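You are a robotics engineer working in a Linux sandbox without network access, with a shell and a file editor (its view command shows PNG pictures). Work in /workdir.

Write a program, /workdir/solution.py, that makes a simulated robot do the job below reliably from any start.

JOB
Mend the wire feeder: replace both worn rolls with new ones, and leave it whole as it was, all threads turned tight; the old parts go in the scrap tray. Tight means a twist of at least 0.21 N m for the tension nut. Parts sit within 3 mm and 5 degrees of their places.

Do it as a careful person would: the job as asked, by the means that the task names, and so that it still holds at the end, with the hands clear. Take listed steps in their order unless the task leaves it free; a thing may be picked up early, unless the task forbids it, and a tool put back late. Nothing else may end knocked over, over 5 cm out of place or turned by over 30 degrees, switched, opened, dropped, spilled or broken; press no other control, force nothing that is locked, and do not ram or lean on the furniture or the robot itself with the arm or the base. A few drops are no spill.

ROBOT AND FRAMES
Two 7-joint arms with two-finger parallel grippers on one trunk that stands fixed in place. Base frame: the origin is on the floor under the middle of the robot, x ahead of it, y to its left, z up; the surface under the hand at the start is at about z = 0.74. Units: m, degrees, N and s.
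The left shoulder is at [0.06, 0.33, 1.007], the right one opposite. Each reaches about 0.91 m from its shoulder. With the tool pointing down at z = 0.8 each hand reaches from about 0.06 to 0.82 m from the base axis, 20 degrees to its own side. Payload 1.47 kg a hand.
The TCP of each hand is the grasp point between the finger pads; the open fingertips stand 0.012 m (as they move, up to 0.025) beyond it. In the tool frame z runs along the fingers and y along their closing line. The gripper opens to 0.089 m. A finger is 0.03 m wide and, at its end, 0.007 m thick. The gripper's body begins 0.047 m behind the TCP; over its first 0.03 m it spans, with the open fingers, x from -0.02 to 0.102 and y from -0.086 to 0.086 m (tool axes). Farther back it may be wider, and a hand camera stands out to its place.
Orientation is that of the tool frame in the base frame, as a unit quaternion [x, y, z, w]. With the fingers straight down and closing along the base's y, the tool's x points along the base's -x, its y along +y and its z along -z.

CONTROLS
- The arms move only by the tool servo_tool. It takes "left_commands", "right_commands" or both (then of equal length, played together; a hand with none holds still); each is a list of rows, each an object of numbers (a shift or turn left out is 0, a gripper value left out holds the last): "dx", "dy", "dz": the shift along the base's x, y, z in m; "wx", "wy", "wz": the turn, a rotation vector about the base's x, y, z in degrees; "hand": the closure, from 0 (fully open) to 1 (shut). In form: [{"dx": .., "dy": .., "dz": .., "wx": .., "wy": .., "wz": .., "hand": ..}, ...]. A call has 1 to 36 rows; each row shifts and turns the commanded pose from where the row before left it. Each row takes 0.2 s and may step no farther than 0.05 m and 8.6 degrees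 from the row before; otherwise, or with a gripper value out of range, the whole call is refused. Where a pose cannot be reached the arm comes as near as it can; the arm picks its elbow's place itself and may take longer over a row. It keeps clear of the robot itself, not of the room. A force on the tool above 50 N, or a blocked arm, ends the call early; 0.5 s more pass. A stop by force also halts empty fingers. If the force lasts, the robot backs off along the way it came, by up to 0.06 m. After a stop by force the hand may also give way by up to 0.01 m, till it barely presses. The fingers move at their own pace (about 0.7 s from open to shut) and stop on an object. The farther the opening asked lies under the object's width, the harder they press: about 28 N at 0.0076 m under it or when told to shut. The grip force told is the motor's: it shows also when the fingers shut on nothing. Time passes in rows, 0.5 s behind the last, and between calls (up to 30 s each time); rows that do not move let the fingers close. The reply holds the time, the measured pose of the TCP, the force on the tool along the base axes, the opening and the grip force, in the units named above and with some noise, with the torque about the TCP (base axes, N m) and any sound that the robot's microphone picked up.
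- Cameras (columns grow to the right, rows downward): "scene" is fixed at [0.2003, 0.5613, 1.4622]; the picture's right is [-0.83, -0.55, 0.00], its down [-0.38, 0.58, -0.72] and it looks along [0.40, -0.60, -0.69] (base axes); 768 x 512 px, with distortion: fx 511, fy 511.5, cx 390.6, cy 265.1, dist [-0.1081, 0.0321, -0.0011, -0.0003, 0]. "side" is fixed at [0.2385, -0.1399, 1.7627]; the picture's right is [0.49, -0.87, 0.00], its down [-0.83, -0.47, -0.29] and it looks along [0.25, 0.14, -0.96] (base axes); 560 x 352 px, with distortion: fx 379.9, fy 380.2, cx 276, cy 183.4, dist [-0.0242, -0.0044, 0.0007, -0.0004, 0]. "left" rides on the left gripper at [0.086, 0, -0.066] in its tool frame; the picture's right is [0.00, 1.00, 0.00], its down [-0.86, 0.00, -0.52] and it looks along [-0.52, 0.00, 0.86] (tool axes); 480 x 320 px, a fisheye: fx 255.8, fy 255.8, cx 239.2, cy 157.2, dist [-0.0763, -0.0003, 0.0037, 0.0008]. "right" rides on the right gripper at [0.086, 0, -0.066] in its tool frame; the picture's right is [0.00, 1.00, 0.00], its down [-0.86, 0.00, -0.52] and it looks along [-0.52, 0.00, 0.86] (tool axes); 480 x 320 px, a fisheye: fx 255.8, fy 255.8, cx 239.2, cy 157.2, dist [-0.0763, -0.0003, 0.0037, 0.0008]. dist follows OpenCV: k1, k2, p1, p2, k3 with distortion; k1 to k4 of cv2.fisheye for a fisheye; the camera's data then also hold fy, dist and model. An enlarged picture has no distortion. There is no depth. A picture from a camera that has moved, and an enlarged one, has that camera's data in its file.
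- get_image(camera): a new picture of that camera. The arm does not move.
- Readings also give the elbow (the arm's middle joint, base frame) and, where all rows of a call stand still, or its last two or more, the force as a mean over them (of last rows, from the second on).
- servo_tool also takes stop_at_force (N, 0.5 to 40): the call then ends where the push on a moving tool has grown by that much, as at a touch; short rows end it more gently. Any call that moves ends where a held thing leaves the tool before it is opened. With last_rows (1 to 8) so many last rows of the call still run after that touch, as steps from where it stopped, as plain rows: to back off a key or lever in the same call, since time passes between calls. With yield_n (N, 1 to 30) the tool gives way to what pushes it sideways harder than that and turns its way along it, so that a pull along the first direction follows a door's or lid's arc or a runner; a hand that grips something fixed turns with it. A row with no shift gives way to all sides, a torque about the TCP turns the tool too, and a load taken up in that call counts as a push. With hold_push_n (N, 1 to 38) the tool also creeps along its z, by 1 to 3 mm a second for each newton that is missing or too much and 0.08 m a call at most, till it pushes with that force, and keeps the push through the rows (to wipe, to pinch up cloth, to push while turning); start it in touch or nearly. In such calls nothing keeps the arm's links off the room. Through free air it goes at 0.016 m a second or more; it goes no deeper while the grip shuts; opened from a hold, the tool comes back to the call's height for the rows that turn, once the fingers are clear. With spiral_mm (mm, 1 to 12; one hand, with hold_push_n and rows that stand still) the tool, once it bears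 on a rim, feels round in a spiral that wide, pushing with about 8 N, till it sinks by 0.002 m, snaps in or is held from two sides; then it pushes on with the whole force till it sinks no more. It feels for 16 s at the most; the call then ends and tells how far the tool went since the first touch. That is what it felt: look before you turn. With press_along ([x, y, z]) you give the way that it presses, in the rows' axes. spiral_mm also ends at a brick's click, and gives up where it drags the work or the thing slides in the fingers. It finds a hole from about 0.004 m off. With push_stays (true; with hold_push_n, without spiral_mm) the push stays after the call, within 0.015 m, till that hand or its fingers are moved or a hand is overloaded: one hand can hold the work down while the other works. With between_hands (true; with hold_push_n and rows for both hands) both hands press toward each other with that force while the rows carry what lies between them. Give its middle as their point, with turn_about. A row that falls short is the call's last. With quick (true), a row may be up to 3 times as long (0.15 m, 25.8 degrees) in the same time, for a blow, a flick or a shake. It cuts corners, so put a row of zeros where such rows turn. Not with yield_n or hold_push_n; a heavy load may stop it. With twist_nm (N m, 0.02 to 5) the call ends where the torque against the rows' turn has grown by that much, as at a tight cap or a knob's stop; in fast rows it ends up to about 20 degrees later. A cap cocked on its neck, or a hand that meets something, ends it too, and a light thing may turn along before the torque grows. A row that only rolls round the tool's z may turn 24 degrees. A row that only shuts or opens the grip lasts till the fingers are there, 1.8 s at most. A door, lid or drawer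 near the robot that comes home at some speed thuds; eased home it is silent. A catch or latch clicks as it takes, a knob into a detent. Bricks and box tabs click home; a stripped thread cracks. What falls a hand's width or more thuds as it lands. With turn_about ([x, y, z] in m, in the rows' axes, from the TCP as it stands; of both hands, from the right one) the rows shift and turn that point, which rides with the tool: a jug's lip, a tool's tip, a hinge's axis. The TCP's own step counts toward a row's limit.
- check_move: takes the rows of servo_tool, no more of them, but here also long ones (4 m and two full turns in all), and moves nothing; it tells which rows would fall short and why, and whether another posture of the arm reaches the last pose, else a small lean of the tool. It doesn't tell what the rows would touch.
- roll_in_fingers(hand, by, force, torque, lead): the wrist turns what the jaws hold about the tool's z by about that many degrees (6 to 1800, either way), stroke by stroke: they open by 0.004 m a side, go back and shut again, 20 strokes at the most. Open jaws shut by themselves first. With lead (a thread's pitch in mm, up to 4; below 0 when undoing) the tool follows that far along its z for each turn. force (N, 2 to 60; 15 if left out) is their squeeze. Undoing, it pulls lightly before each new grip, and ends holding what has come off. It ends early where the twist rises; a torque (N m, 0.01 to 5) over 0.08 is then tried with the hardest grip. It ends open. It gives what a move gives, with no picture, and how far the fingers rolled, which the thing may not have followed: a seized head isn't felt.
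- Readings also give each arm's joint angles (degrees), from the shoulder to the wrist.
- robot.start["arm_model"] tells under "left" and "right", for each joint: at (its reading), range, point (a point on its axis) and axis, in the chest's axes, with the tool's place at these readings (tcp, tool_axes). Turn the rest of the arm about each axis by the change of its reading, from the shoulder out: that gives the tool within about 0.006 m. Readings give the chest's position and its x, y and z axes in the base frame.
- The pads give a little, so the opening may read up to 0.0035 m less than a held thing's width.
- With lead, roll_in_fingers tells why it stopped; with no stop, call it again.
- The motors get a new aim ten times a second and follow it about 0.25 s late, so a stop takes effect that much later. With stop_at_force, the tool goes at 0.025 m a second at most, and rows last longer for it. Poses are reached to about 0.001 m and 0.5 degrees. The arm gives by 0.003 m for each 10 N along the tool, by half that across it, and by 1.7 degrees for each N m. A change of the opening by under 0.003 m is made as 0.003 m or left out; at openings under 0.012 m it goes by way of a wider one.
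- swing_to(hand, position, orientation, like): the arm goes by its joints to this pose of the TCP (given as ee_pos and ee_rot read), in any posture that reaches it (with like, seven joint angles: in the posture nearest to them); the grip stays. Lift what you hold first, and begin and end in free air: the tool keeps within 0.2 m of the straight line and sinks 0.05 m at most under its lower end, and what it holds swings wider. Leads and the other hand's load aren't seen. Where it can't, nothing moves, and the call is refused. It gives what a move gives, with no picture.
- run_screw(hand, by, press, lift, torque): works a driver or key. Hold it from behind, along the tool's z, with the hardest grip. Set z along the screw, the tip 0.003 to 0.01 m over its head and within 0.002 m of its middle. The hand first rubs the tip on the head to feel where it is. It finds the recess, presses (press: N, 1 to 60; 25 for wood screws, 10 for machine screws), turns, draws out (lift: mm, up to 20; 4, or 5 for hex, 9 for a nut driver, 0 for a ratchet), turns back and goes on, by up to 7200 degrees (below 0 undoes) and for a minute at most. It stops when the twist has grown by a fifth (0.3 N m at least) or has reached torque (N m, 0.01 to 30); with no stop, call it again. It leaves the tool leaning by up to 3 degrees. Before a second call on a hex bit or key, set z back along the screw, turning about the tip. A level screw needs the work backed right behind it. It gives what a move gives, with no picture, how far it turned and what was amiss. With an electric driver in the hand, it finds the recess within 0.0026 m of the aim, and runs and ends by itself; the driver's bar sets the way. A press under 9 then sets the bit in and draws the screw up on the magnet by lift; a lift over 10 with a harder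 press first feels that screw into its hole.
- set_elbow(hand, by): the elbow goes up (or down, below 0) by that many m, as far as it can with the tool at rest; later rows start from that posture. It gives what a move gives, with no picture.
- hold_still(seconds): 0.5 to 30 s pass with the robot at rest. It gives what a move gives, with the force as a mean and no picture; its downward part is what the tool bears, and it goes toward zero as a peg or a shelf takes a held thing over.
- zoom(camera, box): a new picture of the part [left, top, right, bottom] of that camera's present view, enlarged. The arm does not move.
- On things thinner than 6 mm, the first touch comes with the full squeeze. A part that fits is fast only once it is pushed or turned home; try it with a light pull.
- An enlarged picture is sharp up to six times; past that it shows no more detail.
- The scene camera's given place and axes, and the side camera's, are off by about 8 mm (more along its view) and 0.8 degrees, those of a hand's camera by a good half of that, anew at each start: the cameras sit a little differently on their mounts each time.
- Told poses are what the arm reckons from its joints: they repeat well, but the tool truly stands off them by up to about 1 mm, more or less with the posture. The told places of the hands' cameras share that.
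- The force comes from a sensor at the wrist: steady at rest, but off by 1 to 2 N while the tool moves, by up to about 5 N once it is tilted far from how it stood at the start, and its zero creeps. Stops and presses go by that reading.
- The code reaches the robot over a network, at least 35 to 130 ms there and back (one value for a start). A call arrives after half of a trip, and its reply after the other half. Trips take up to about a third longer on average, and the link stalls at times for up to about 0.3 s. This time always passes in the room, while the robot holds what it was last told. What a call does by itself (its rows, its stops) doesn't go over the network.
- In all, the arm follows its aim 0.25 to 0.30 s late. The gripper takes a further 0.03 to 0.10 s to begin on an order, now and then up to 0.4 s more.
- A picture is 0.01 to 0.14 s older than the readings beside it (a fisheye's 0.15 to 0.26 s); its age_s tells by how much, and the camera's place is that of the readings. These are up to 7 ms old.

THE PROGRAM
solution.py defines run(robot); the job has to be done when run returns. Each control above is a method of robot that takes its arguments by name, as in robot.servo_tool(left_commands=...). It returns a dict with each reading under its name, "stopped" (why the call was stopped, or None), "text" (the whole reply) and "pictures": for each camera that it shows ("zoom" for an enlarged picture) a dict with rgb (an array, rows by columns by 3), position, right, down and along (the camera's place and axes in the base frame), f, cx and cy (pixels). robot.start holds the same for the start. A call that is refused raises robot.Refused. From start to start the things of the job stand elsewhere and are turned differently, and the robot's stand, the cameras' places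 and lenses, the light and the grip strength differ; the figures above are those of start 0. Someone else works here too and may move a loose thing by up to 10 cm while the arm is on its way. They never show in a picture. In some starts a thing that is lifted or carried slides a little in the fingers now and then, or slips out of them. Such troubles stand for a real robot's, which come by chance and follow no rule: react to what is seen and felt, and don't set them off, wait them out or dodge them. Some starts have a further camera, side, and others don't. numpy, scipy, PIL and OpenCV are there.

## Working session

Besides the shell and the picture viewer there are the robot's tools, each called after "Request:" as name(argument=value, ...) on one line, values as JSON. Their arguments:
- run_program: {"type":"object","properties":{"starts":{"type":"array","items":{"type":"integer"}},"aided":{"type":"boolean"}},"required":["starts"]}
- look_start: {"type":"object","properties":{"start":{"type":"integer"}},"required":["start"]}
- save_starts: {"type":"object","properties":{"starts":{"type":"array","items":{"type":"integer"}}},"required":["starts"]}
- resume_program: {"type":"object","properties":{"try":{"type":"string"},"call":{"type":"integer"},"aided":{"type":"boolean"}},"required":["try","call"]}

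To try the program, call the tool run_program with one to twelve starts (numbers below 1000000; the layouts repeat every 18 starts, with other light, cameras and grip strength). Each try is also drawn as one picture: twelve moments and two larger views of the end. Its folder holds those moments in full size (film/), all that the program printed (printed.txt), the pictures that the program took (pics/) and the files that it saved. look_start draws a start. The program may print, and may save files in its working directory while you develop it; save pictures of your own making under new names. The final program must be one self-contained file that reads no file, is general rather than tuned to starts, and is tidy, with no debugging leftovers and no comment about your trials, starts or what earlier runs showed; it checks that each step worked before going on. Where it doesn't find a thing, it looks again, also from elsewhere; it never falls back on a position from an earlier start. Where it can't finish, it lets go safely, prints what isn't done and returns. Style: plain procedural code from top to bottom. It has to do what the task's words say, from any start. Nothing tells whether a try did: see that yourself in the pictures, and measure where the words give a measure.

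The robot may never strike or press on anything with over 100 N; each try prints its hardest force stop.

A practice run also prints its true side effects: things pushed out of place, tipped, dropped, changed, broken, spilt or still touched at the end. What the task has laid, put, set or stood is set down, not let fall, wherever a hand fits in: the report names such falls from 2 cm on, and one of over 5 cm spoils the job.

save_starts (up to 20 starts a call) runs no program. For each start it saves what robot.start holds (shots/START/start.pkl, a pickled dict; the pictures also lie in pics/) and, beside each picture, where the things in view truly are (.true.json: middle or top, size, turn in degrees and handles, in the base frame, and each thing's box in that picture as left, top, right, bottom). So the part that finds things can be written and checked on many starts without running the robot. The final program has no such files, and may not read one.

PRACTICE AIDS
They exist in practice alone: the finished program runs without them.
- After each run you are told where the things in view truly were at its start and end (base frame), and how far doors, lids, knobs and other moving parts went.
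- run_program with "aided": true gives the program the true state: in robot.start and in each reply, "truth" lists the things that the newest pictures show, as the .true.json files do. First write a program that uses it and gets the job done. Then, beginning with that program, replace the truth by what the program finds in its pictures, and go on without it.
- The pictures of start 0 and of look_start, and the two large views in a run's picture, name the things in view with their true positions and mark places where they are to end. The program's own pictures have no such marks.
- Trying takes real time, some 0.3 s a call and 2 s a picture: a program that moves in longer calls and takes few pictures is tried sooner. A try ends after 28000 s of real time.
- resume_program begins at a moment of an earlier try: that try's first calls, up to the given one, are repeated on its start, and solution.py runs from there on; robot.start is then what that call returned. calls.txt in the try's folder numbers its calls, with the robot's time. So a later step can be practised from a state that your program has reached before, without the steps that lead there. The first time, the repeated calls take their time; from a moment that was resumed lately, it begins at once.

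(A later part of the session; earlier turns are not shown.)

```bash
cd /workdir && cat dev/aided0.py
```

```text
def log(*a): print(round(S['now']['time']),*a)
def true(name,p):
    ts=[t for t in S['truth'] if t['name']==name]
    return min(ts,key=lambda t:np.linalg.norm(np.array(t['centre'][:2])-p[:2])) if ts else None
def inhand(h,name,tag):
    closeup(h,tcp(h)+[0,0,-0.018],0.034,tag+'_held')
    t=true(name,tcp(h))
    if t: log('   held',tag,name,np.round(tool_rot(h).inv().apply(np.array(t['centre'])-tcp(h))*1000,1),'tilt',t['tilt'],'yaw',round(wrap(t['yaw']-S['aim'][h]['yaw']),1),'gap',gap(h),'at',t['centre'])
    else: log('   held',tag,name,'not seen',gap(h))
    if gap(h)<0.008:
        wide(h,'lost'); travel(h,[*tcp(h)[:2],1.0],S['aim'][h]['yaw'],opening=0.089); wide(h,'lost'); log('LOST',name,[(t['name'],t['centre'],t['tilt']) for t in S['truth'] if t['name']==name]); raise RuntimeError('lost')
    return t
def nearest(p): return min(SIDE,key=lambda h:stretch(h,p))
KIND={'tension nut':(0.028,0.018,0.028),'roll cap':(0.018,0.017,0.0295),'new roll':(0.04,0.014,0.0275),'worn roll':(0.04,0.014,0.0275)}
def spot(hands,near,r=0.05):
    best=None
    F=S['F']
    for x in np.arange(F[0]-0.27,F[0]+0.06,0.01):
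        for y in np.arange(F[1]-0.5,F[1]+0.5,0.01):
            p=np.array([x,y])
            if any(not 0.28<stretch(h,p)<0.66 for h in hands): continue
            ry=r if r<0.1 else 0.13; rx=r if r<0.1 else 0.06
            if abs(x-F[0]+0.005)<0.06+rx and abs(y-F[1])<0.125+ry: continue
            if any(abs(x-q[0])<rx+qx and abs(y-q[1])<ry+qy for q,qx,qy in S['things'].values()): continue
            d=np.linalg.norm(p-near[:2])
            if best is None or d<best[0]: best=(d,p)
    return best[1]
def freeyaw(h,p):
    F=S['F']; d=p[:2]-F[:2]
    if abs(d[1])>0.125: c=90*np.sign(d[1])*-1
    elif d[0]<0: c=0
    else: c=-90*np.sign(d[1]) if abs(d[1])>0.02 else 90
    if d[0]>0.05 and abs(d[1])<=0.125: c=180 if abs(d[0])<0.11 else c
    m=middle_yaw(h,p); u=np.clip(wrap(c-m),-160,160)
    return m+u
def put(h,name,key,xy,low,yaw=None):
    w=KIND[name][0]
    travel(h,[*xy,low+0.03],freeyaw(h,xy) if yaw is None else yaw)
    inhand(h,name,'carried')
    height(h,low+0.004,step=0.01); r=shift(h,[0,0,-0.012],step=0.002,stop_at_force=2.5); log('put',name,np.round(tcp(h),4),bool(r['stopped']))
    jaws(h,w+0.012); shift(h,[0,0,0.05])
    closeup(h,[*xy,0.75],0.034,'put')
    S['things'][key]=(np.array(xy),0.025,0.025)
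def pick(h,name,key,yaw=None,hexto=None):
    w,tall,up=KIND[name]; p=S['things'][key][0]
    for k in range(4):
        travel(h,[*p,0.915],freeyaw(h,p) if yaw is None else yaw,opening=w+0.016); wide(h,'hover')
        t=true(name,p); q=np.array(t['centre'][:2])
        if np.linalg.norm(q-p)>0.005: log('MOVED (hover)',name,p,t); p=q; continue
        y=S['aim'][h]['yaw']
        if hexto is not None:
            y0=y+wrap(hexto+t['yaw']+90-y,60)
            if abs(y0-middle_yaw(h,p))>165: y0-=60*np.sign(y0-middle_yaw(h,p))
            y=y0
        move(h,[*q,TABLE+tall+0.055],y); closeup(h,[*q,TABLE+tall],0.034,'look')
        t=true(name,q)
        if t is None or np.linalg.norm(np.array(t['centre'][:2])-q)>0.003: log('MOVED (look)',name,q,t); continue
        r=height(h,TABLE+up+0.01,step=0.01,stop_at_force=5); fine(h,[*q,TABLE+up])
        closeup(h,[*q,TABLE+tall],0.034,'around'); t=true(name,q)
        if t is None or np.linalg.norm(np.array(t['centre'][:2])-q)>0.003: log('MOVED (around)',name,q,t); continue
        jaws(h,0); z=tcp(h)[2]-TABLE; inhand(h,name,'gripped'); shift(h,[0,0,0.02],step=0.01); inhand(h,name,'lifted')
        del S['things'][key]; return z
    raise RuntimeError('pick')
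def insert(h,name,xy,zlow,lead,yaw):
    travel(h,[*xy,zlow+lead+0.015],yaw); inhand(h,name,'over')
    fine(h,[*xy,zlow+lead+0.002])
    r=height(h,zlow-0.003,step=0.002,stop_at_force=4); log('insert',name,round(tcp(h)[2]-zlow,4))
    if tcp(h)[2]-zlow>0.004:
        r=send(h,[{'dz':0.0}]*3,hold_push_n=8,spiral_mm=3); S['aim'][h]['p']=tcp(h); log('spiral',round(tcp(h)[2]-zlow,4),np.round(tcp(h)[:2]-xy,4),[l for l in r['text'].split('\n') if 'spiral' in l or 'felt' in l or 'touch' in l])
        inhand(h,name,'spiral')
        if tcp(h)[2]-zlow>0.004: raise RuntimeError('insert')
def run(robot):
    begin(robot)
    try: job(robot)
    except RuntimeError as e: log('FAILED',e)
def job(robot):
    S['truth']=robot.start['truth']; F=S['F']=np.array(true('pressure bridge',np.zeros(2))['centre']); S['things']={}
    posts=[F[:2]+[-0.024,s*0.092] for s in(1,-1)]; shafts=[F[:2]+[-0.016,s*0.04] for s in(1,-1)]
    seen={}
    for h in SIDE:
        use(h)
        for p in ([0.42,0.12*SIDE[h],1.08],[min(F[0]+0.02,0.62),F[1]*0.5+0.17*SIDE[h],1.03]):
            travel(h,p,15*SIDE[h],opening=0.089); wide(h,'survey')
            for t in S['truth']:
                if 'centre' in t: seen[(t['name'],*t['centre'])]=t
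        P=posts[0 if h=='left' else 1]
        for z in (0.93,0.875):
            for yaw in (0,90,180):
                travel(h,[*P,z],yaw*SIDE[h],over=z if yaw else 0.93); closeup(h,[*P,0.85],0.03,'calib')
        travel(h,[min(F[0]-0.03,0.62),F[1],0.93],0); wide(h,'front')
    new=[t for t in seen.values() if t['name']=='new roll']; tray=[t for t in seen.values() if t['name']=='scrap tray'][0]
    log('leaflet',[(np.round(np.array(t['centre'])-F,3),t['yaw']) for t in seen.values() if t['name']=='leaflet'])
    for i,t in enumerate(new[:2]): S['things']['new%d'%i]=(np.array(t['centre'][:2]),0.04,0.04)
    S['things']['tray']=(np.array(tray['centre'][:2]),0.09,0.095)
    RL=spot(list(SIDE),F); S['things']['relay']=(RL,0.04,0.04)
    hb=nearest(F); B=spot([hb],F[:2]-[0.15,0],0.2); S['things']['bridge']=(B,0.06,0.125); log('bridge spot',hb,B)
    for i,P in enumerate(posts):
        h=nearest(P); use(h); y0=110*SIDE[h]-90
        travel(h,[*P,0.91],y0,opening=0.04); height(h,0.8635,step=0.01,stop_at_force=5); z=0.8635
        for k in range(14):
            z+=0.000625*(k<13)
            jaws(h,0); trust(h); n=22 if k==0 else 9; dz=z-S['aim'][h]['p'][2]; send(h,[{'wz':180/n,'dz':float(dz/n)}]*n); S['aim'][h]['yaw']=y0+180; S['aim'][h]['p'][2]=z
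            if k<13: jaws(h,0.04); trust(h); send(h,[{'wz':-20}]*9); S['aim'][h]['yaw']=y0; trust(h)
        r=shift(h,[0,0,0.02],step=0.002,stop_at_force=6); log('nut off',not r['stopped']); inhand(h,'tension nut','off')
        put(h,'tension nut','nut%d'%i,spot([h],P),TABLE+0.0285)
    h=nearest(F); use(h); lean=12
    travel(h,[F[0],F[1],0.91],0,lean,opening=0.06); wide(h,'bridge_look'); closeup(h,[*F[:2],0.835],0.06,'bridge_look')
    height(h,0.8655,step=0.01,stop_at_force=5); jaws(h,0); wide(h,'bridge_gripped'); z=tcp(h)[2]-0.786
    r=shift(h,[0,0,0.085],step=0.004,stop_at_force=15); log('bridge off',not r['stopped']); wide(h,'bridge_held'); inhand(h,'pressure bridge','off')
    by=unwrap_yaw(h,B,0); m=middle_yaw(h,B); by=m+np.clip(wrap(0-m),-160,160)
    travel(h,[*B,TABLE+z+0.02],by,lean,over=0.95); wide(h,'bridge_held'); inhand(h,'pressure bridge','carried')
    r=shift(h,[0,0,-0.03],step=0.002,stop_at_force=4); log('bridge put',tcp(h),by); jaws(h,0.06); shift(h,[0,0,0.05]); wide(h,'bridge_look')
    S['things']['bridge']=(B,0.05,0.115)
    for i,P in enumerate(shafts):
        h=nearest(P); use(h)
        travel(h,[*P,0.885],0,opening=0.028); closeup(h,[*P,0.815],0.03,'cap_on')
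        height(h,0.8375,step=0.01,stop_at_force=5); jaws(h,0); inhand(h,'roll cap','gripped')
        r=shift(h,[0,0,0.025],step=0.003); log('cap off',[l for l in r['text'].split('\n') if 'heard' in l]); inhand(h,'roll cap','off')
        put(h,'roll cap','cap%d'%i,spot([h],P),TABLE+0.0295)
    T=np.array(tray['centre'][:2])
    for i,P in enumerate(shafts):
        h='right' if stretch('right',P)<0.70 else 'left'; use(h)
        travel(h,[*P,0.885],90*SIDE[h],opening=0.052); closeup(h,[*P,0.808],0.034,'worn_on')
        height(h,0.8215,step=0.01,stop_at_force=5); jaws(h,0); inhand(h,'worn roll','gripped')
        r=shift(h,[0,0,0.03],step=0.003); inhand(h,'worn roll','off')
        if h=='left':
            put(h,'worn roll','worn',RL,TABLE+0.0275); h='right'; use(h); pick(h,'worn roll','worn')
        travel(h,[T[0]-0.09,T[1],0.93],-25); wide(h,'tray')
        t=true('scrap tray',T)
        if np.linalg.norm(np.array(t['centre'][:2])-T)>0.003: log('MOVED tray',t)
        T=np.array(t['centre'][:2]); a=math.radians(t['yaw'])
        put(h,'worn roll','scrap%d'%i,T+(1 if i else -1)*0.03*np.array([math.cos(a),math.sin(a)])-[0.025*(T[0]>0.7),0],TABLE+0.0315,yaw=t['yaw'] if T[1]<0 else t['yaw']+180)
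    for i,P in enumerate(shafts):
        key=min([k for k in S['things'] if k.startswith('new')],key=lambda k:-S['things'][k][0][1]); p=S['things'][key][0]
        hs=[h for h in SIDE if stretch(h,P)<0.70 and stretch(h,p)<0.705]
        if not hs:
            h=nearest(p); use(h); pick(h,'new roll',key); put(h,'new roll',key,RL,TABLE+0.0275); hs=[nearest(P)]
        h=min(hs,key=lambda h:stretch(h,P)); use(h)
        z=pick(h,'new roll',key,hexto=90*SIDE[h])
        insert(h,'new roll',P,0.794+z,0.014,90*SIDE[h]); jaws(h,0.052); shift(h,[0,0,0.05]); closeup(h,[*P,0.808],0.034,'new_on'); log(true('new roll',P))
    for i,P in enumerate(shafts):
        h=nearest(P); use(h); z=pick(h,'roll cap','cap%d'%i)
        insert(h,'roll cap',P,0.809+z,0.009,0)
        for k in range(10):
            r=shift(h,[0,0,-0.001]); heard=[l for l in r['text'].split('\n') if 'heard' in l]
            if heard or force(h)[2]>26: break
        log('snap',heard,force(h),round(tcp(h)[2]-z,4)); S['aim'][h]['p']=S['aim'][h]['p'].copy(); height(h,tcp(h)[2]); jaws(h,0.028); shift(h,[0,0,0.05]); closeup(h,[*P,0.815],0.03,'cap_back'); log(true('roll cap',P))
    h=nearest(F); use(h)
    for k in range(3):
        travel(h,[*B,0.87],by,lean,opening=0.06); wide(h,'bridge_look'); t=true('pressure bridge',B)
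        if np.linalg.norm(np.array(t['centre'][:2])-B)<0.003 and k: break
        if np.linalg.norm(np.array(t['centre'][:2])-B)>0.003: log('MOVED bridge',B,t); by=t['yaw']+90
        B=np.array(t['centre'][:2])
    height(h,0.8195,step=0.01,stop_at_force=5); jaws(h,0); wide(h,'bridge_gripped'); z=tcp(h)[2]-TABLE
    travel(h,[*F[:2],0.863+z],0,lean,over=0.95); wide(h,'bridge_held'); closeup(h,[*posts[0],0.86],0.03,'sleeve'); closeup(h,[*posts[1],0.86],0.03,'sleeve'); t=inhand(h,'pressure bridge','over')
    fine(h,[*F[:2],0.855+z]); r=shift(h,[0,0,-0.01],step=0.001,stop_at_force=3); log('bridge in',round(tcp(h)[2]-z,4))
    if tcp(h)[2]-z>0.848:
        r=send(h,[{'dz':0.0}]*3,hold_push_n=6,spiral_mm=3); S['aim'][h]['p']=tcp(h); log('spiral',round(tcp(h)[2]-z,4)); inhand(h,'pressure bridge','spiral')
        if tcp(h)[2]-z>0.848: raise RuntimeError('bridge')
    for k in range(4):
        r=height(h,0.783+z,step=0.004,stop_at_force=10); log('bridge down',round(tcp(h)[2]-z,4),force(h))
        if tcp(h)[2]-z<0.789: break
    jaws(h,0.06); shift(h,[0,0,0.05])
    for i,P in enumerate(posts):
        h=nearest(P); use(h); y0=110*SIDE[h]+90; z=pick(h,'tension nut','nut%d'%i)
        insert(h,'tension nut',P,0.8425+z,0.011,y0); z=tcp(h)[2]; P=tcp(h)[:2]
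        for k in range(18):
            jaws(h,0); z-=0.000625
            trust(h); n=9 if k<10 else 22; dz=z-S['aim'][h]['p'][2]; r=send(h,[{'wz':-180/n,'dz':float(dz/n)}]*n,twist_nm=0.15); S['aim'][h]['yaw']=y0-180; S['aim'][h]['p'][2]=z
            if r['stopped']: S['aim'][h].update(p=tcp(h),yaw=measured_yaw(h,y0-90)); break
            jaws(h,0.04); trust(h); send(h,[{'wz':20}]*9); S['aim'][h]['yaw']=y0; trust(h)
        ts=[]
        for j in range(25):
            r=send(h,[{'wz':-2.0}]); ts.append(r[h+'_torque'][2])
            if min(ts[-2:])>0.3: break
        S['aim'][h]['yaw']-=2*len(ts)
        log('tight',k,ts,S['now'][h+'_grasp_force']); jaws(h,0.045); shift(h,[0,0,0.05]); closeup(h,[*P,0.85],0.03,'nut_back')
    park(h); log('DONE')
```

```bash
cd /workdir && cat dev/vis.py dev/models.py dev/t4.py dev/t5.py dev/data.py dev/show.py dev/ortho_test.py truth.py mont.py
```

```text
import math
import cv2
import numpy as np
from scipy.ndimage import map_coordinates
from scipy.optimize import least_squares
from scipy.spatial.transform import Rotation as Rot

def project(pic, points):
    x, y, z = np.moveaxis((np.asarray(points) - pic["position"]) @ pic["axes"].T, -1, 0)
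    if pic.get("model") == "fisheye":
        r = np.hypot(x, y) + 1e-9
        angle = np.minimum(np.arctan2(r, z), 1.6)
        scale = angle * np.polyval([*pic["dist"][::-1], 1], angle * angle) / r
    else:
        scale = 1 / np.maximum(z, 1e-3)
    return np.stack([pic["cx"] + pic["f"] * scale * x, pic["cy"] + pic.get("fy", pic["f"]) * scale * y], -1)

def corrected(pic, error):
    axes = np.array([pic["right"], pic["down"], pic["along"]], float)
    told = np.array(pic.get("told", pic["position"]), float)
    return dict(pic, told=told, position=told + error[:3] @ axes,
                axes=Rot.from_rotvec(error[3:], degrees=True).as_matrix() @ axes)

def circle(radius, depth=0.0, seen="all", centre=(0, 0), count=48):
    a = np.arange(count) * 2 * np.pi / count
    out = np.stack([np.cos(a), np.sin(a), 0 * a], -1)
    return out * radius + [*centre, -depth], out, np.full(count, {"all": 0, "near": 1, "far": -1}[seen])

def line(p, q, depth=0.0, seen="all", count=8):
    t = (np.arange(count)[:, None] + 0.5) / count
    p, q = np.array([*p, -depth]), np.array([*q, -depth])
    out = np.cross(q - p, [0, 0, 1]) / np.linalg.norm(q - p)
    return p + t * (q - p), np.tile(out, (count, 1)), np.full(count, {"all": 0, "near": 1, "far": -1}[seen])

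def hexagon(radius):
    c = [radius * np.array([math.cos(a), math.sin(a)]) for a in np.radians(np.arange(7) * 60)]
    return [line(p + 0.1 * (q - p), q - 0.1 * (q - p), count=6) for p, q in zip(c, c[1:])]

def outline(*edges):
    return tuple(np.concatenate(column) for column in zip(*edges))

def turned(pose):
    return Rot.from_rotvec([pose[4], pose[5], 0], degrees=True) * Rot.from_euler("z", pose[3], degrees=True)

def edge_points(pic, model, pose):
    points, out, seen = model
    turn = turned(pose)
    world, out = turn.apply(points) + pose[:3], turn.apply(out)
    facing = np.einsum("ij,ij->i", out, pic["position"] - world) / np.linalg.norm(pic["position"] - world, axis=1)
    pixels = project(pic, world)
    along = project(pic, world + 1e-4 * np.cross(turn.apply([0, 0, 1]), out)) - pixels
    normals = along[:, ::-1] * [1, -1] / np.linalg.norm(along, axis=1, keepdims=True)
    size = np.array(pic["rgb"].shape[1::-1])
    keep = ((seen == 0) | (seen * facing > 0.1)) & np.all((pixels > 4) & (pixels < size - 5), axis=1)
    return points[keep], pixels[keep], normals[keep]

def gradients(pic, blur):
    rgb = pic["rgb"].astype(np.float32)
    level = cv2.GaussianBlur(rgb.mean(2), (0, 0), 8 * blur)[..., None] + 12
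    mixed = cv2.GaussianBlur(rgb, (0, 0), blur) @ np.float32([[0.33, 1, 0], [0.33, -1, 1], [0.33, 0, -1]])
    return [cv2.Sobel(mixed, cv2.CV_32F, *d) * blur / 3.2 / level for d in ((1, 0), (0, 1))]

def strength(grads, pixels, normals):
    u, v = np.float32(pixels[..., 0]), np.float32(pixels[..., 1])
    gx, gy = (cv2.remap(g, u, v, cv2.INTER_LINEAR) for g in grads)
    nx, ny = normals[:, :1, None], normals[:, 1:, None]
    across, along = np.linalg.norm(gx * nx + gy * ny, axis=-1), np.linalg.norm(gx * ny - gy * nx, axis=-1)
    return across, along

def fit(pic, model, pose, spread, blur=1.5):
    guess, spread = np.array(pose, float), np.array(spread, float)
    distance = np.linalg.norm(guess[:3] - pic["position"])
    per_m = pic["f"] / distance
    step = 2 * blur
    reach = np.arange(-1, 1.001, 1 / math.ceil(3 * spread[:3].max() * per_m / step)) * 3 * spread[:3].max() * per_m
    shifts = np.stack(np.meshgrid(reach, reach), -1).reshape(-1, 2)
    grads = gradients(pic, 1.6 * blur)
    size = np.abs(model[0][:, :2]).max() * per_m
    ray = (guess[:3] - pic["position"]) / distance
    best = -1
    def levels(spread, step): 
        n = round(2.5 * spread / step); return np.arange(-n, n + 1) * step
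    for depth in levels(spread[2] / abs(ray[2]), distance * step / size):
        for yaw in levels(spread[3], math.degrees(1.5 * step / size)):
            trial = guess + [*(ray * depth), yaw, 0, 0]
            _, pixels, normals = edge_points(pic, model, trial)
            if len(pixels) < 12: continue
            across, along = strength(grads, pixels[:, None] + shifts, normals)
            e = np.maximum(across - along, 0)
            score = (e / (e + 0.15)).mean(0)
            if score.max() > best:
                best = score.max()
                d = shifts[score.argmax()] / pic["f"] * ((trial[:3] - pic["position"]) @ pic["axes"][2])
                pose = trial + [*(d @ pic["axes"][:2]), 0, 0, 0]
    if best < 0: return guess, 0.0
    grads = gradients(pic, blur)
    free = spread > 0
    for width in (3, 2, 1.5, 1.5):
        points, pixels, normals = edge_points(pic, model, pose)
        if len(pixels) < 12: return guess, 0.0
        offsets = np.linspace(-1, 1, 41) * width * blur
        across, along = strength(grads, pixels[:, None] + normals[:, None] * offsets[:, None], normals)
        peak = across.argmax(1); rows = np.arange(len(peak))
        good = (peak > 0) & (peak < 40) & (across[rows, peak] > np.maximum(0.05, 1.3 * along[rows, peak]))
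        found = pixels + normals * offsets[peak][:, None]
        weight = good * np.minimum(across[rows, peak] / 0.2, 1)
        def misses(values):
            p = pose.copy(); p[free] = guess[free] + values * spread[free]
            return np.einsum("ij,ij->i", project(pic, turned(p).apply(points) + p[:3]) - found, normals) / blur
        def cost(values):
            m = misses(values)
            return np.r_[weight * np.sign(m) * np.sqrt(np.log1p((m / 0.6) ** 2)) * 0.6, values]
        values = least_squares(cost, (pose - guess)[free] / spread[free], diff_step=None).x
        close = good & (np.abs(misses(values)) < 0.9)
        pose[free] = guess[free] + values * spread[free]
    fit.last = (points, found, normals, weight, close)
    return pose, close.mean()

def draw(pic, model, pose):
    im = np.ascontiguousarray(pic["rgb"]).copy()
    im = np.uint8(255 * (im / 255) ** 0.7)
    for u in edge_points(pic, model, np.array(pose, float))[1]: cv2.circle(im, (round(u[0] * 8), round(u[1] * 8)), 10, (0, 255, 0), -1, cv2.LINE_AA, 3)
    return im

def plan_view(pic, centre, z, half, res):
    n = int(round(half / res))
    g = np.arange(-n, n + 1) * res
    X, Y = np.meshgrid(centre[0] + g, centre[1] + g, indexing="ij")
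    uv = np.float32(project(pic, np.stack([X, Y, 0 * X + z], -1)))
    return cv2.remap(np.ascontiguousarray(pic["rgb"]), uv[..., 0], uv[..., 1], cv2.INTER_LINEAR)
from vis import *
M={'tension nut':outline(circle(0.0136),circle(0.0136,0.0111,'near'),circle(0.00435,count=24)),
 'new roll':outline(circle(0.02),circle(0.017),circle(0.014),*hexagon(0.0103)),
 'worn roll':outline(circle(0.02),circle(0.02,0.014,'near'),*hexagon(0.0103)),
 'roll cap':outline(circle(0.007,0,'near',count=32),circle(0.009,0.002,'far'),circle(0.013,0.0145,'near'),circle(0.013,0.017,'near'))}
TALL={'tension nut':.018,'new roll':.014,'worn roll':.014,'roll cap':.017}
import sys,time; sys.path.insert(0,'/workdir/dev')
from data import *; from show import sheet; from vis import *
def calibrate(views,z):
    def cost(v):
        out=[v[3:6]/[0.003,0.003,0.006],v[6:]/0.45,[(v[2]-z)/0.0003]]
        for p,c in views:
            seen=p['axes']@(c-p['position']); q=corrected(p,v[3:]); d=q['axes']@(v[:3]-q['position'])
            out+=[(d[:2]/d[2]-seen[:2]/seen[2])*d[2]/0.00015,[(d[2]-seen[2])/0.001]]
        return np.concatenate(out)
    r=least_squares(cost,np.r_[views[0][1],np.zeros(6)],x_scale=[.001]*6+[.1]*3,loss='soft_l1')
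    return r.x,r.fun[7:].reshape(-1,3)*[.15,.15,1]
for R,D,B in [(0.0135,0.012,0.0046),(0.0135,0.0115,0.0046),(0.0136,0.012,0.0043),(0.0136,0.0125,0.0046),(0.0136,0.012,0.0049)]:
    NUT=outline(circle(R),circle(R,D,'near'),circle(B,count=24))
    V=[];Q=[];E=[];cal={}
    for r in RUNS[:10]:
        for h in('left','right'):
            views=[]
            for p in pics(r,'calib'):
                if p['hand']!=h: continue
                p=corrected(p,np.zeros(6))
                pose,q=fit(p,NUT,[*p['tcp'][:2],0.853,0,0,0],[.004,.004,.005,0,0,0],blur=2)
                views.append((p,pose[:3])); Q.append(q)
            v,res=calibrate(views,0.853); V.append(v[3:]*[1e3,1e3,1e3,1,1,1]); E.append(res)
    print(R,D,B,'mean',np.round(np.mean(V,0),2),'sd',np.round(np.std(V,0),2),'q',np.round(np.mean(Q),3),np.round(np.mean(E,0)[:,2],2),np.round(np.sqrt(np.mean(np.square(E),(0,1))),2))
import sys,time; sys.path.insert(0,'/workdir/dev')
from data import *; from show import sheet; from vis import *
exec(open('/workdir/dev/t4.py').read().split('for R,D,B')[0].split('from vis import *')[1])
def calall(NUT):
    cal={};V=[];Q=[];E=[]
    for r in RUNS:
        for h in('left','right'):
            views=[]
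            for p in pics(r,'calib'):
                if p['hand']!=h: continue
                p=corrected(p,np.zeros(6))
                pose,q=fit(p,NUT,[*p['tcp'][:2],0.853,0,0,0],[.004,.004,.005,0,0,0],blur=2)
                views.append((p,pose[:3])); Q.append(q)
            v,res=calibrate(views,0.853); V.append(v[3:]*[1e3,1e3,1e3,1,1,1]); E.append(res); cal[r,h]=v[3:]
    print('mean',np.round(np.mean(V,0),2),'sd',np.round(np.std(V,0),2),'q',np.round(np.mean(Q),3),np.round(np.mean(E,0)[:,2],2),np.round(np.sqrt(np.mean(np.square(E),(0,1))),2))
    return cal
if __name__=='__main__':
    calall(outline(circle(0.01355),circle(0.01355,0.011,'near'),circle(0.0046,count=24)))
    cal=calall(outline(circle(0.01355),circle(0.01355,0.0114,'near'),circle(0.00455,count=24)))
    pickle.dump(cal,open('/workdir/dev/cal.pkl','wb'))
    ims=[]
    for name,tag,top in(('new roll','look',.754),('worn roll','worn_on',.808),('roll cap','look',.757),('roll cap','look',.742),('roll cap','cap_on',.825),('roll cap','cap_on',.810)):
        for r in (RUNS[3],RUNS[13]):
            p=[p for p in pics(r,tag) if nearest(p)['name']==name or tag=='cap_on'][0]; p=corrected(p,cal[r,p['hand']]); t=nearest(p)
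            im=plan_view(p,t['centre'],top,0.025,0.000125); im=np.uint8(255*(im/255)**0.7)
            for k in range(0,401,40): im[k,::4]=(0,255,255); im[::4,k]=(0,255,255)
            ims.append(im)
    sheet(ims,'/workdir/pics/a.png',4,401)
import pickle,glob,numpy as np
from scipy.spatial.transform import Rotation as Rot
RUNS=sorted(glob.glob('/workdir/runs/017_*')+glob.glob('/workdir/runs/018_*')+glob.glob('/workdir/runs/019_*'),key=lambda d:int(d.split('start')[-1]))
def load(f):
    p=pickle.load(open(f,'rb'))
    for k in('position','right','down','along'): p[k]=np.array(p[k],float)
    p['file']=f; return p
def pics(run,tag): return [load(f) for f in sorted(glob.glob(f'{run}/d???_{tag}.pkl'))]
def nearest(p,names=None,to=None):
    to=p['tcp'] if to is None else to
    ts=[t for t in p['truth'] or [] if 'centre' in t and (names is None or t['name'] in names)]
    return min(ts,key=lambda t:np.linalg.norm(np.array(t['centre'][:2])-to[:2])) if ts else None
import pickle,sys,cv2,numpy as np,glob
def load(f): return pickle.load(open(f,'rb'))
def sheet(files,out,cols=4,w=400,labels=None):
    ims=[]
    for i,f in enumerate(files):
        im=np.ascontiguousarray(load(f)['rgb'] if isinstance(f,str) else f)
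        s=w/max(im.shape[:2]); im=cv2.resize(im,None,fx=s,fy=s,interpolation=cv2.INTER_AREA)
        t=labels[i] if labels else (f.split('/')[-2][4:]+' '+f.split('/')[-1][:-4] if isinstance(f,str) else '')
        cv2.putText(im,t,(3,14),0,0.45,(0,255,255),1); ims.append(im)
    H=max(i.shape[0] for i in ims); W=max(i.shape[1] for i in ims)
    rows=-(-len(ims)//cols); o=np.zeros((rows*H,cols*W,3),np.uint8)
    for k,im in enumerate(ims): o[k//cols*H:k//cols*H+im.shape[0],k%cols*W:k%cols*W+im.shape[1]]=im
    cv2.imwrite(out,o[...,::-1])
if __name__=='__main__': sheet(sys.argv[4:],sys.argv[1],int(sys.argv[2]),int(sys.argv[3]))
import pickle,cv2,numpy as np,sys
sys.path.insert(0,'/workdir')
def project(pic,P):
    d=np.atleast_2d(P)-np.array(pic['position'])
    x,y,z=d@np.array(pic['right']),d@np.array(pic['down']),d@np.array(pic['along'])
    if pic.get('model')=='fisheye':
        r=np.hypot(x,y)+1e-9; t=np.arctan2(r,z)
        s=t*np.polyval([*pic['dist'][::-1],1],t*t)/r
        u,v=s*x,s*y
    else:
        z=np.maximum(z,1e-3); u,v=x/z,y/z
        if 'dist' in pic:
            k1,k2,p1,p2,k3=pic['dist']; r2=np.minimum(u*u+v*v,1.5); k=1+k1*r2+k2*r2*r2
            u,v=u*k,v*k
    return np.stack([pic['cx']+pic['f']*u,pic['cy']+pic.get('fy',pic['f'])*v],-1)
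def ortho(pic,x0=0.1,x1=1.2,y0=-0.9,y1=0.9,res=0.004,z=0.74):
    xs=np.arange(x1,x0,-res); ys=np.arange(y1,y0,-res)
    X,Y=np.meshgrid(xs,ys,indexing='ij')
    uv=project(pic,np.stack([X.ravel(),Y.ravel(),np.full(X.size,z)],-1)).reshape(*X.shape,2).astype(np.float32)
    return cv2.remap(np.ascontiguousarray(pic['rgb']),uv[...,0],uv[...,1],cv2.INTER_LINEAR)
if __name__=='__main__':
    ims=[]
    for s in range(18):
        st=pickle.load(open(f'/workdir/shots/{s}/start.pkl','rb'))
        o=ortho(st['pictures']['scene'])
        for x in np.arange(0.2,1.2,0.2): cv2.line(o,(0,int((1.2-x)/0.004)),(8,int((1.2-x)/0.004)),(0,255,0),1)
        for y in np.arange(-0.8,0.9,0.2): cv2.line(o,(int((0.9-y)/0.004),265),(int((0.9-y)/0.004),275),(0,255,0),1)
        cv2.putText(o,str(s),(5,20),0,0.7,(255,255,0),2)
        ims.append(o[:275,:450])
    W=np.vstack([np.hstack(ims[i:i+3]) for i in range(0,18,3)])
    cv2.imwrite('/workdir/pics/tables.png',W[...,::-1])
import json,glob
def truth(s):
    seen={}
    for f in glob.glob(f'/workdir/shots/{s}/pics/*.true.json'):
        d=json.load(open(f))
        for t in d['things']:
            k=(t['name'],tuple(t.get('centre',t.get('top'))))
            seen[k]=t
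    return [seen[k] for k in sorted(seen)]
if __name__=='__main__':
    import sys
    for s in sys.argv[1:]:
        print('START',s)
        for t in truth(s):
            if t['name'] in('scrap',): continue
            print('  ',t['name'],t.get('centre'),t.get('size'),t.get('yaw'),t.get('foot_top_z'))
import sys
from PIL import Image, ImageDraw
# mont.py out cols scale files...
out,cols,sc=sys.argv[1],int(sys.argv[2]),float(sys.argv[3]); fs=sys.argv[4:]
ims=[Image.open(f).convert('RGB') for f in fs]
w=int(max(i.width for i in ims)*sc); h=int(max(i.height for i in ims)*sc)
im=Image.new('RGB',(w*cols,h*((len(ims)+cols-1)//cols)))
for k,(i,f) in enumerate(zip(ims,fs)):
    s=min(w/i.width,h/i.height)
    j=i.resize((int(i.width*s),int(i.height*s)),Image.LANCZOS)
    ImageDraw.Draw(j).text((2,2),f.split('/')[-1],fill=(0,255,0))
    im.paste(j,((k%cols)*w,(k//cols)*h))
im.save(out)
```

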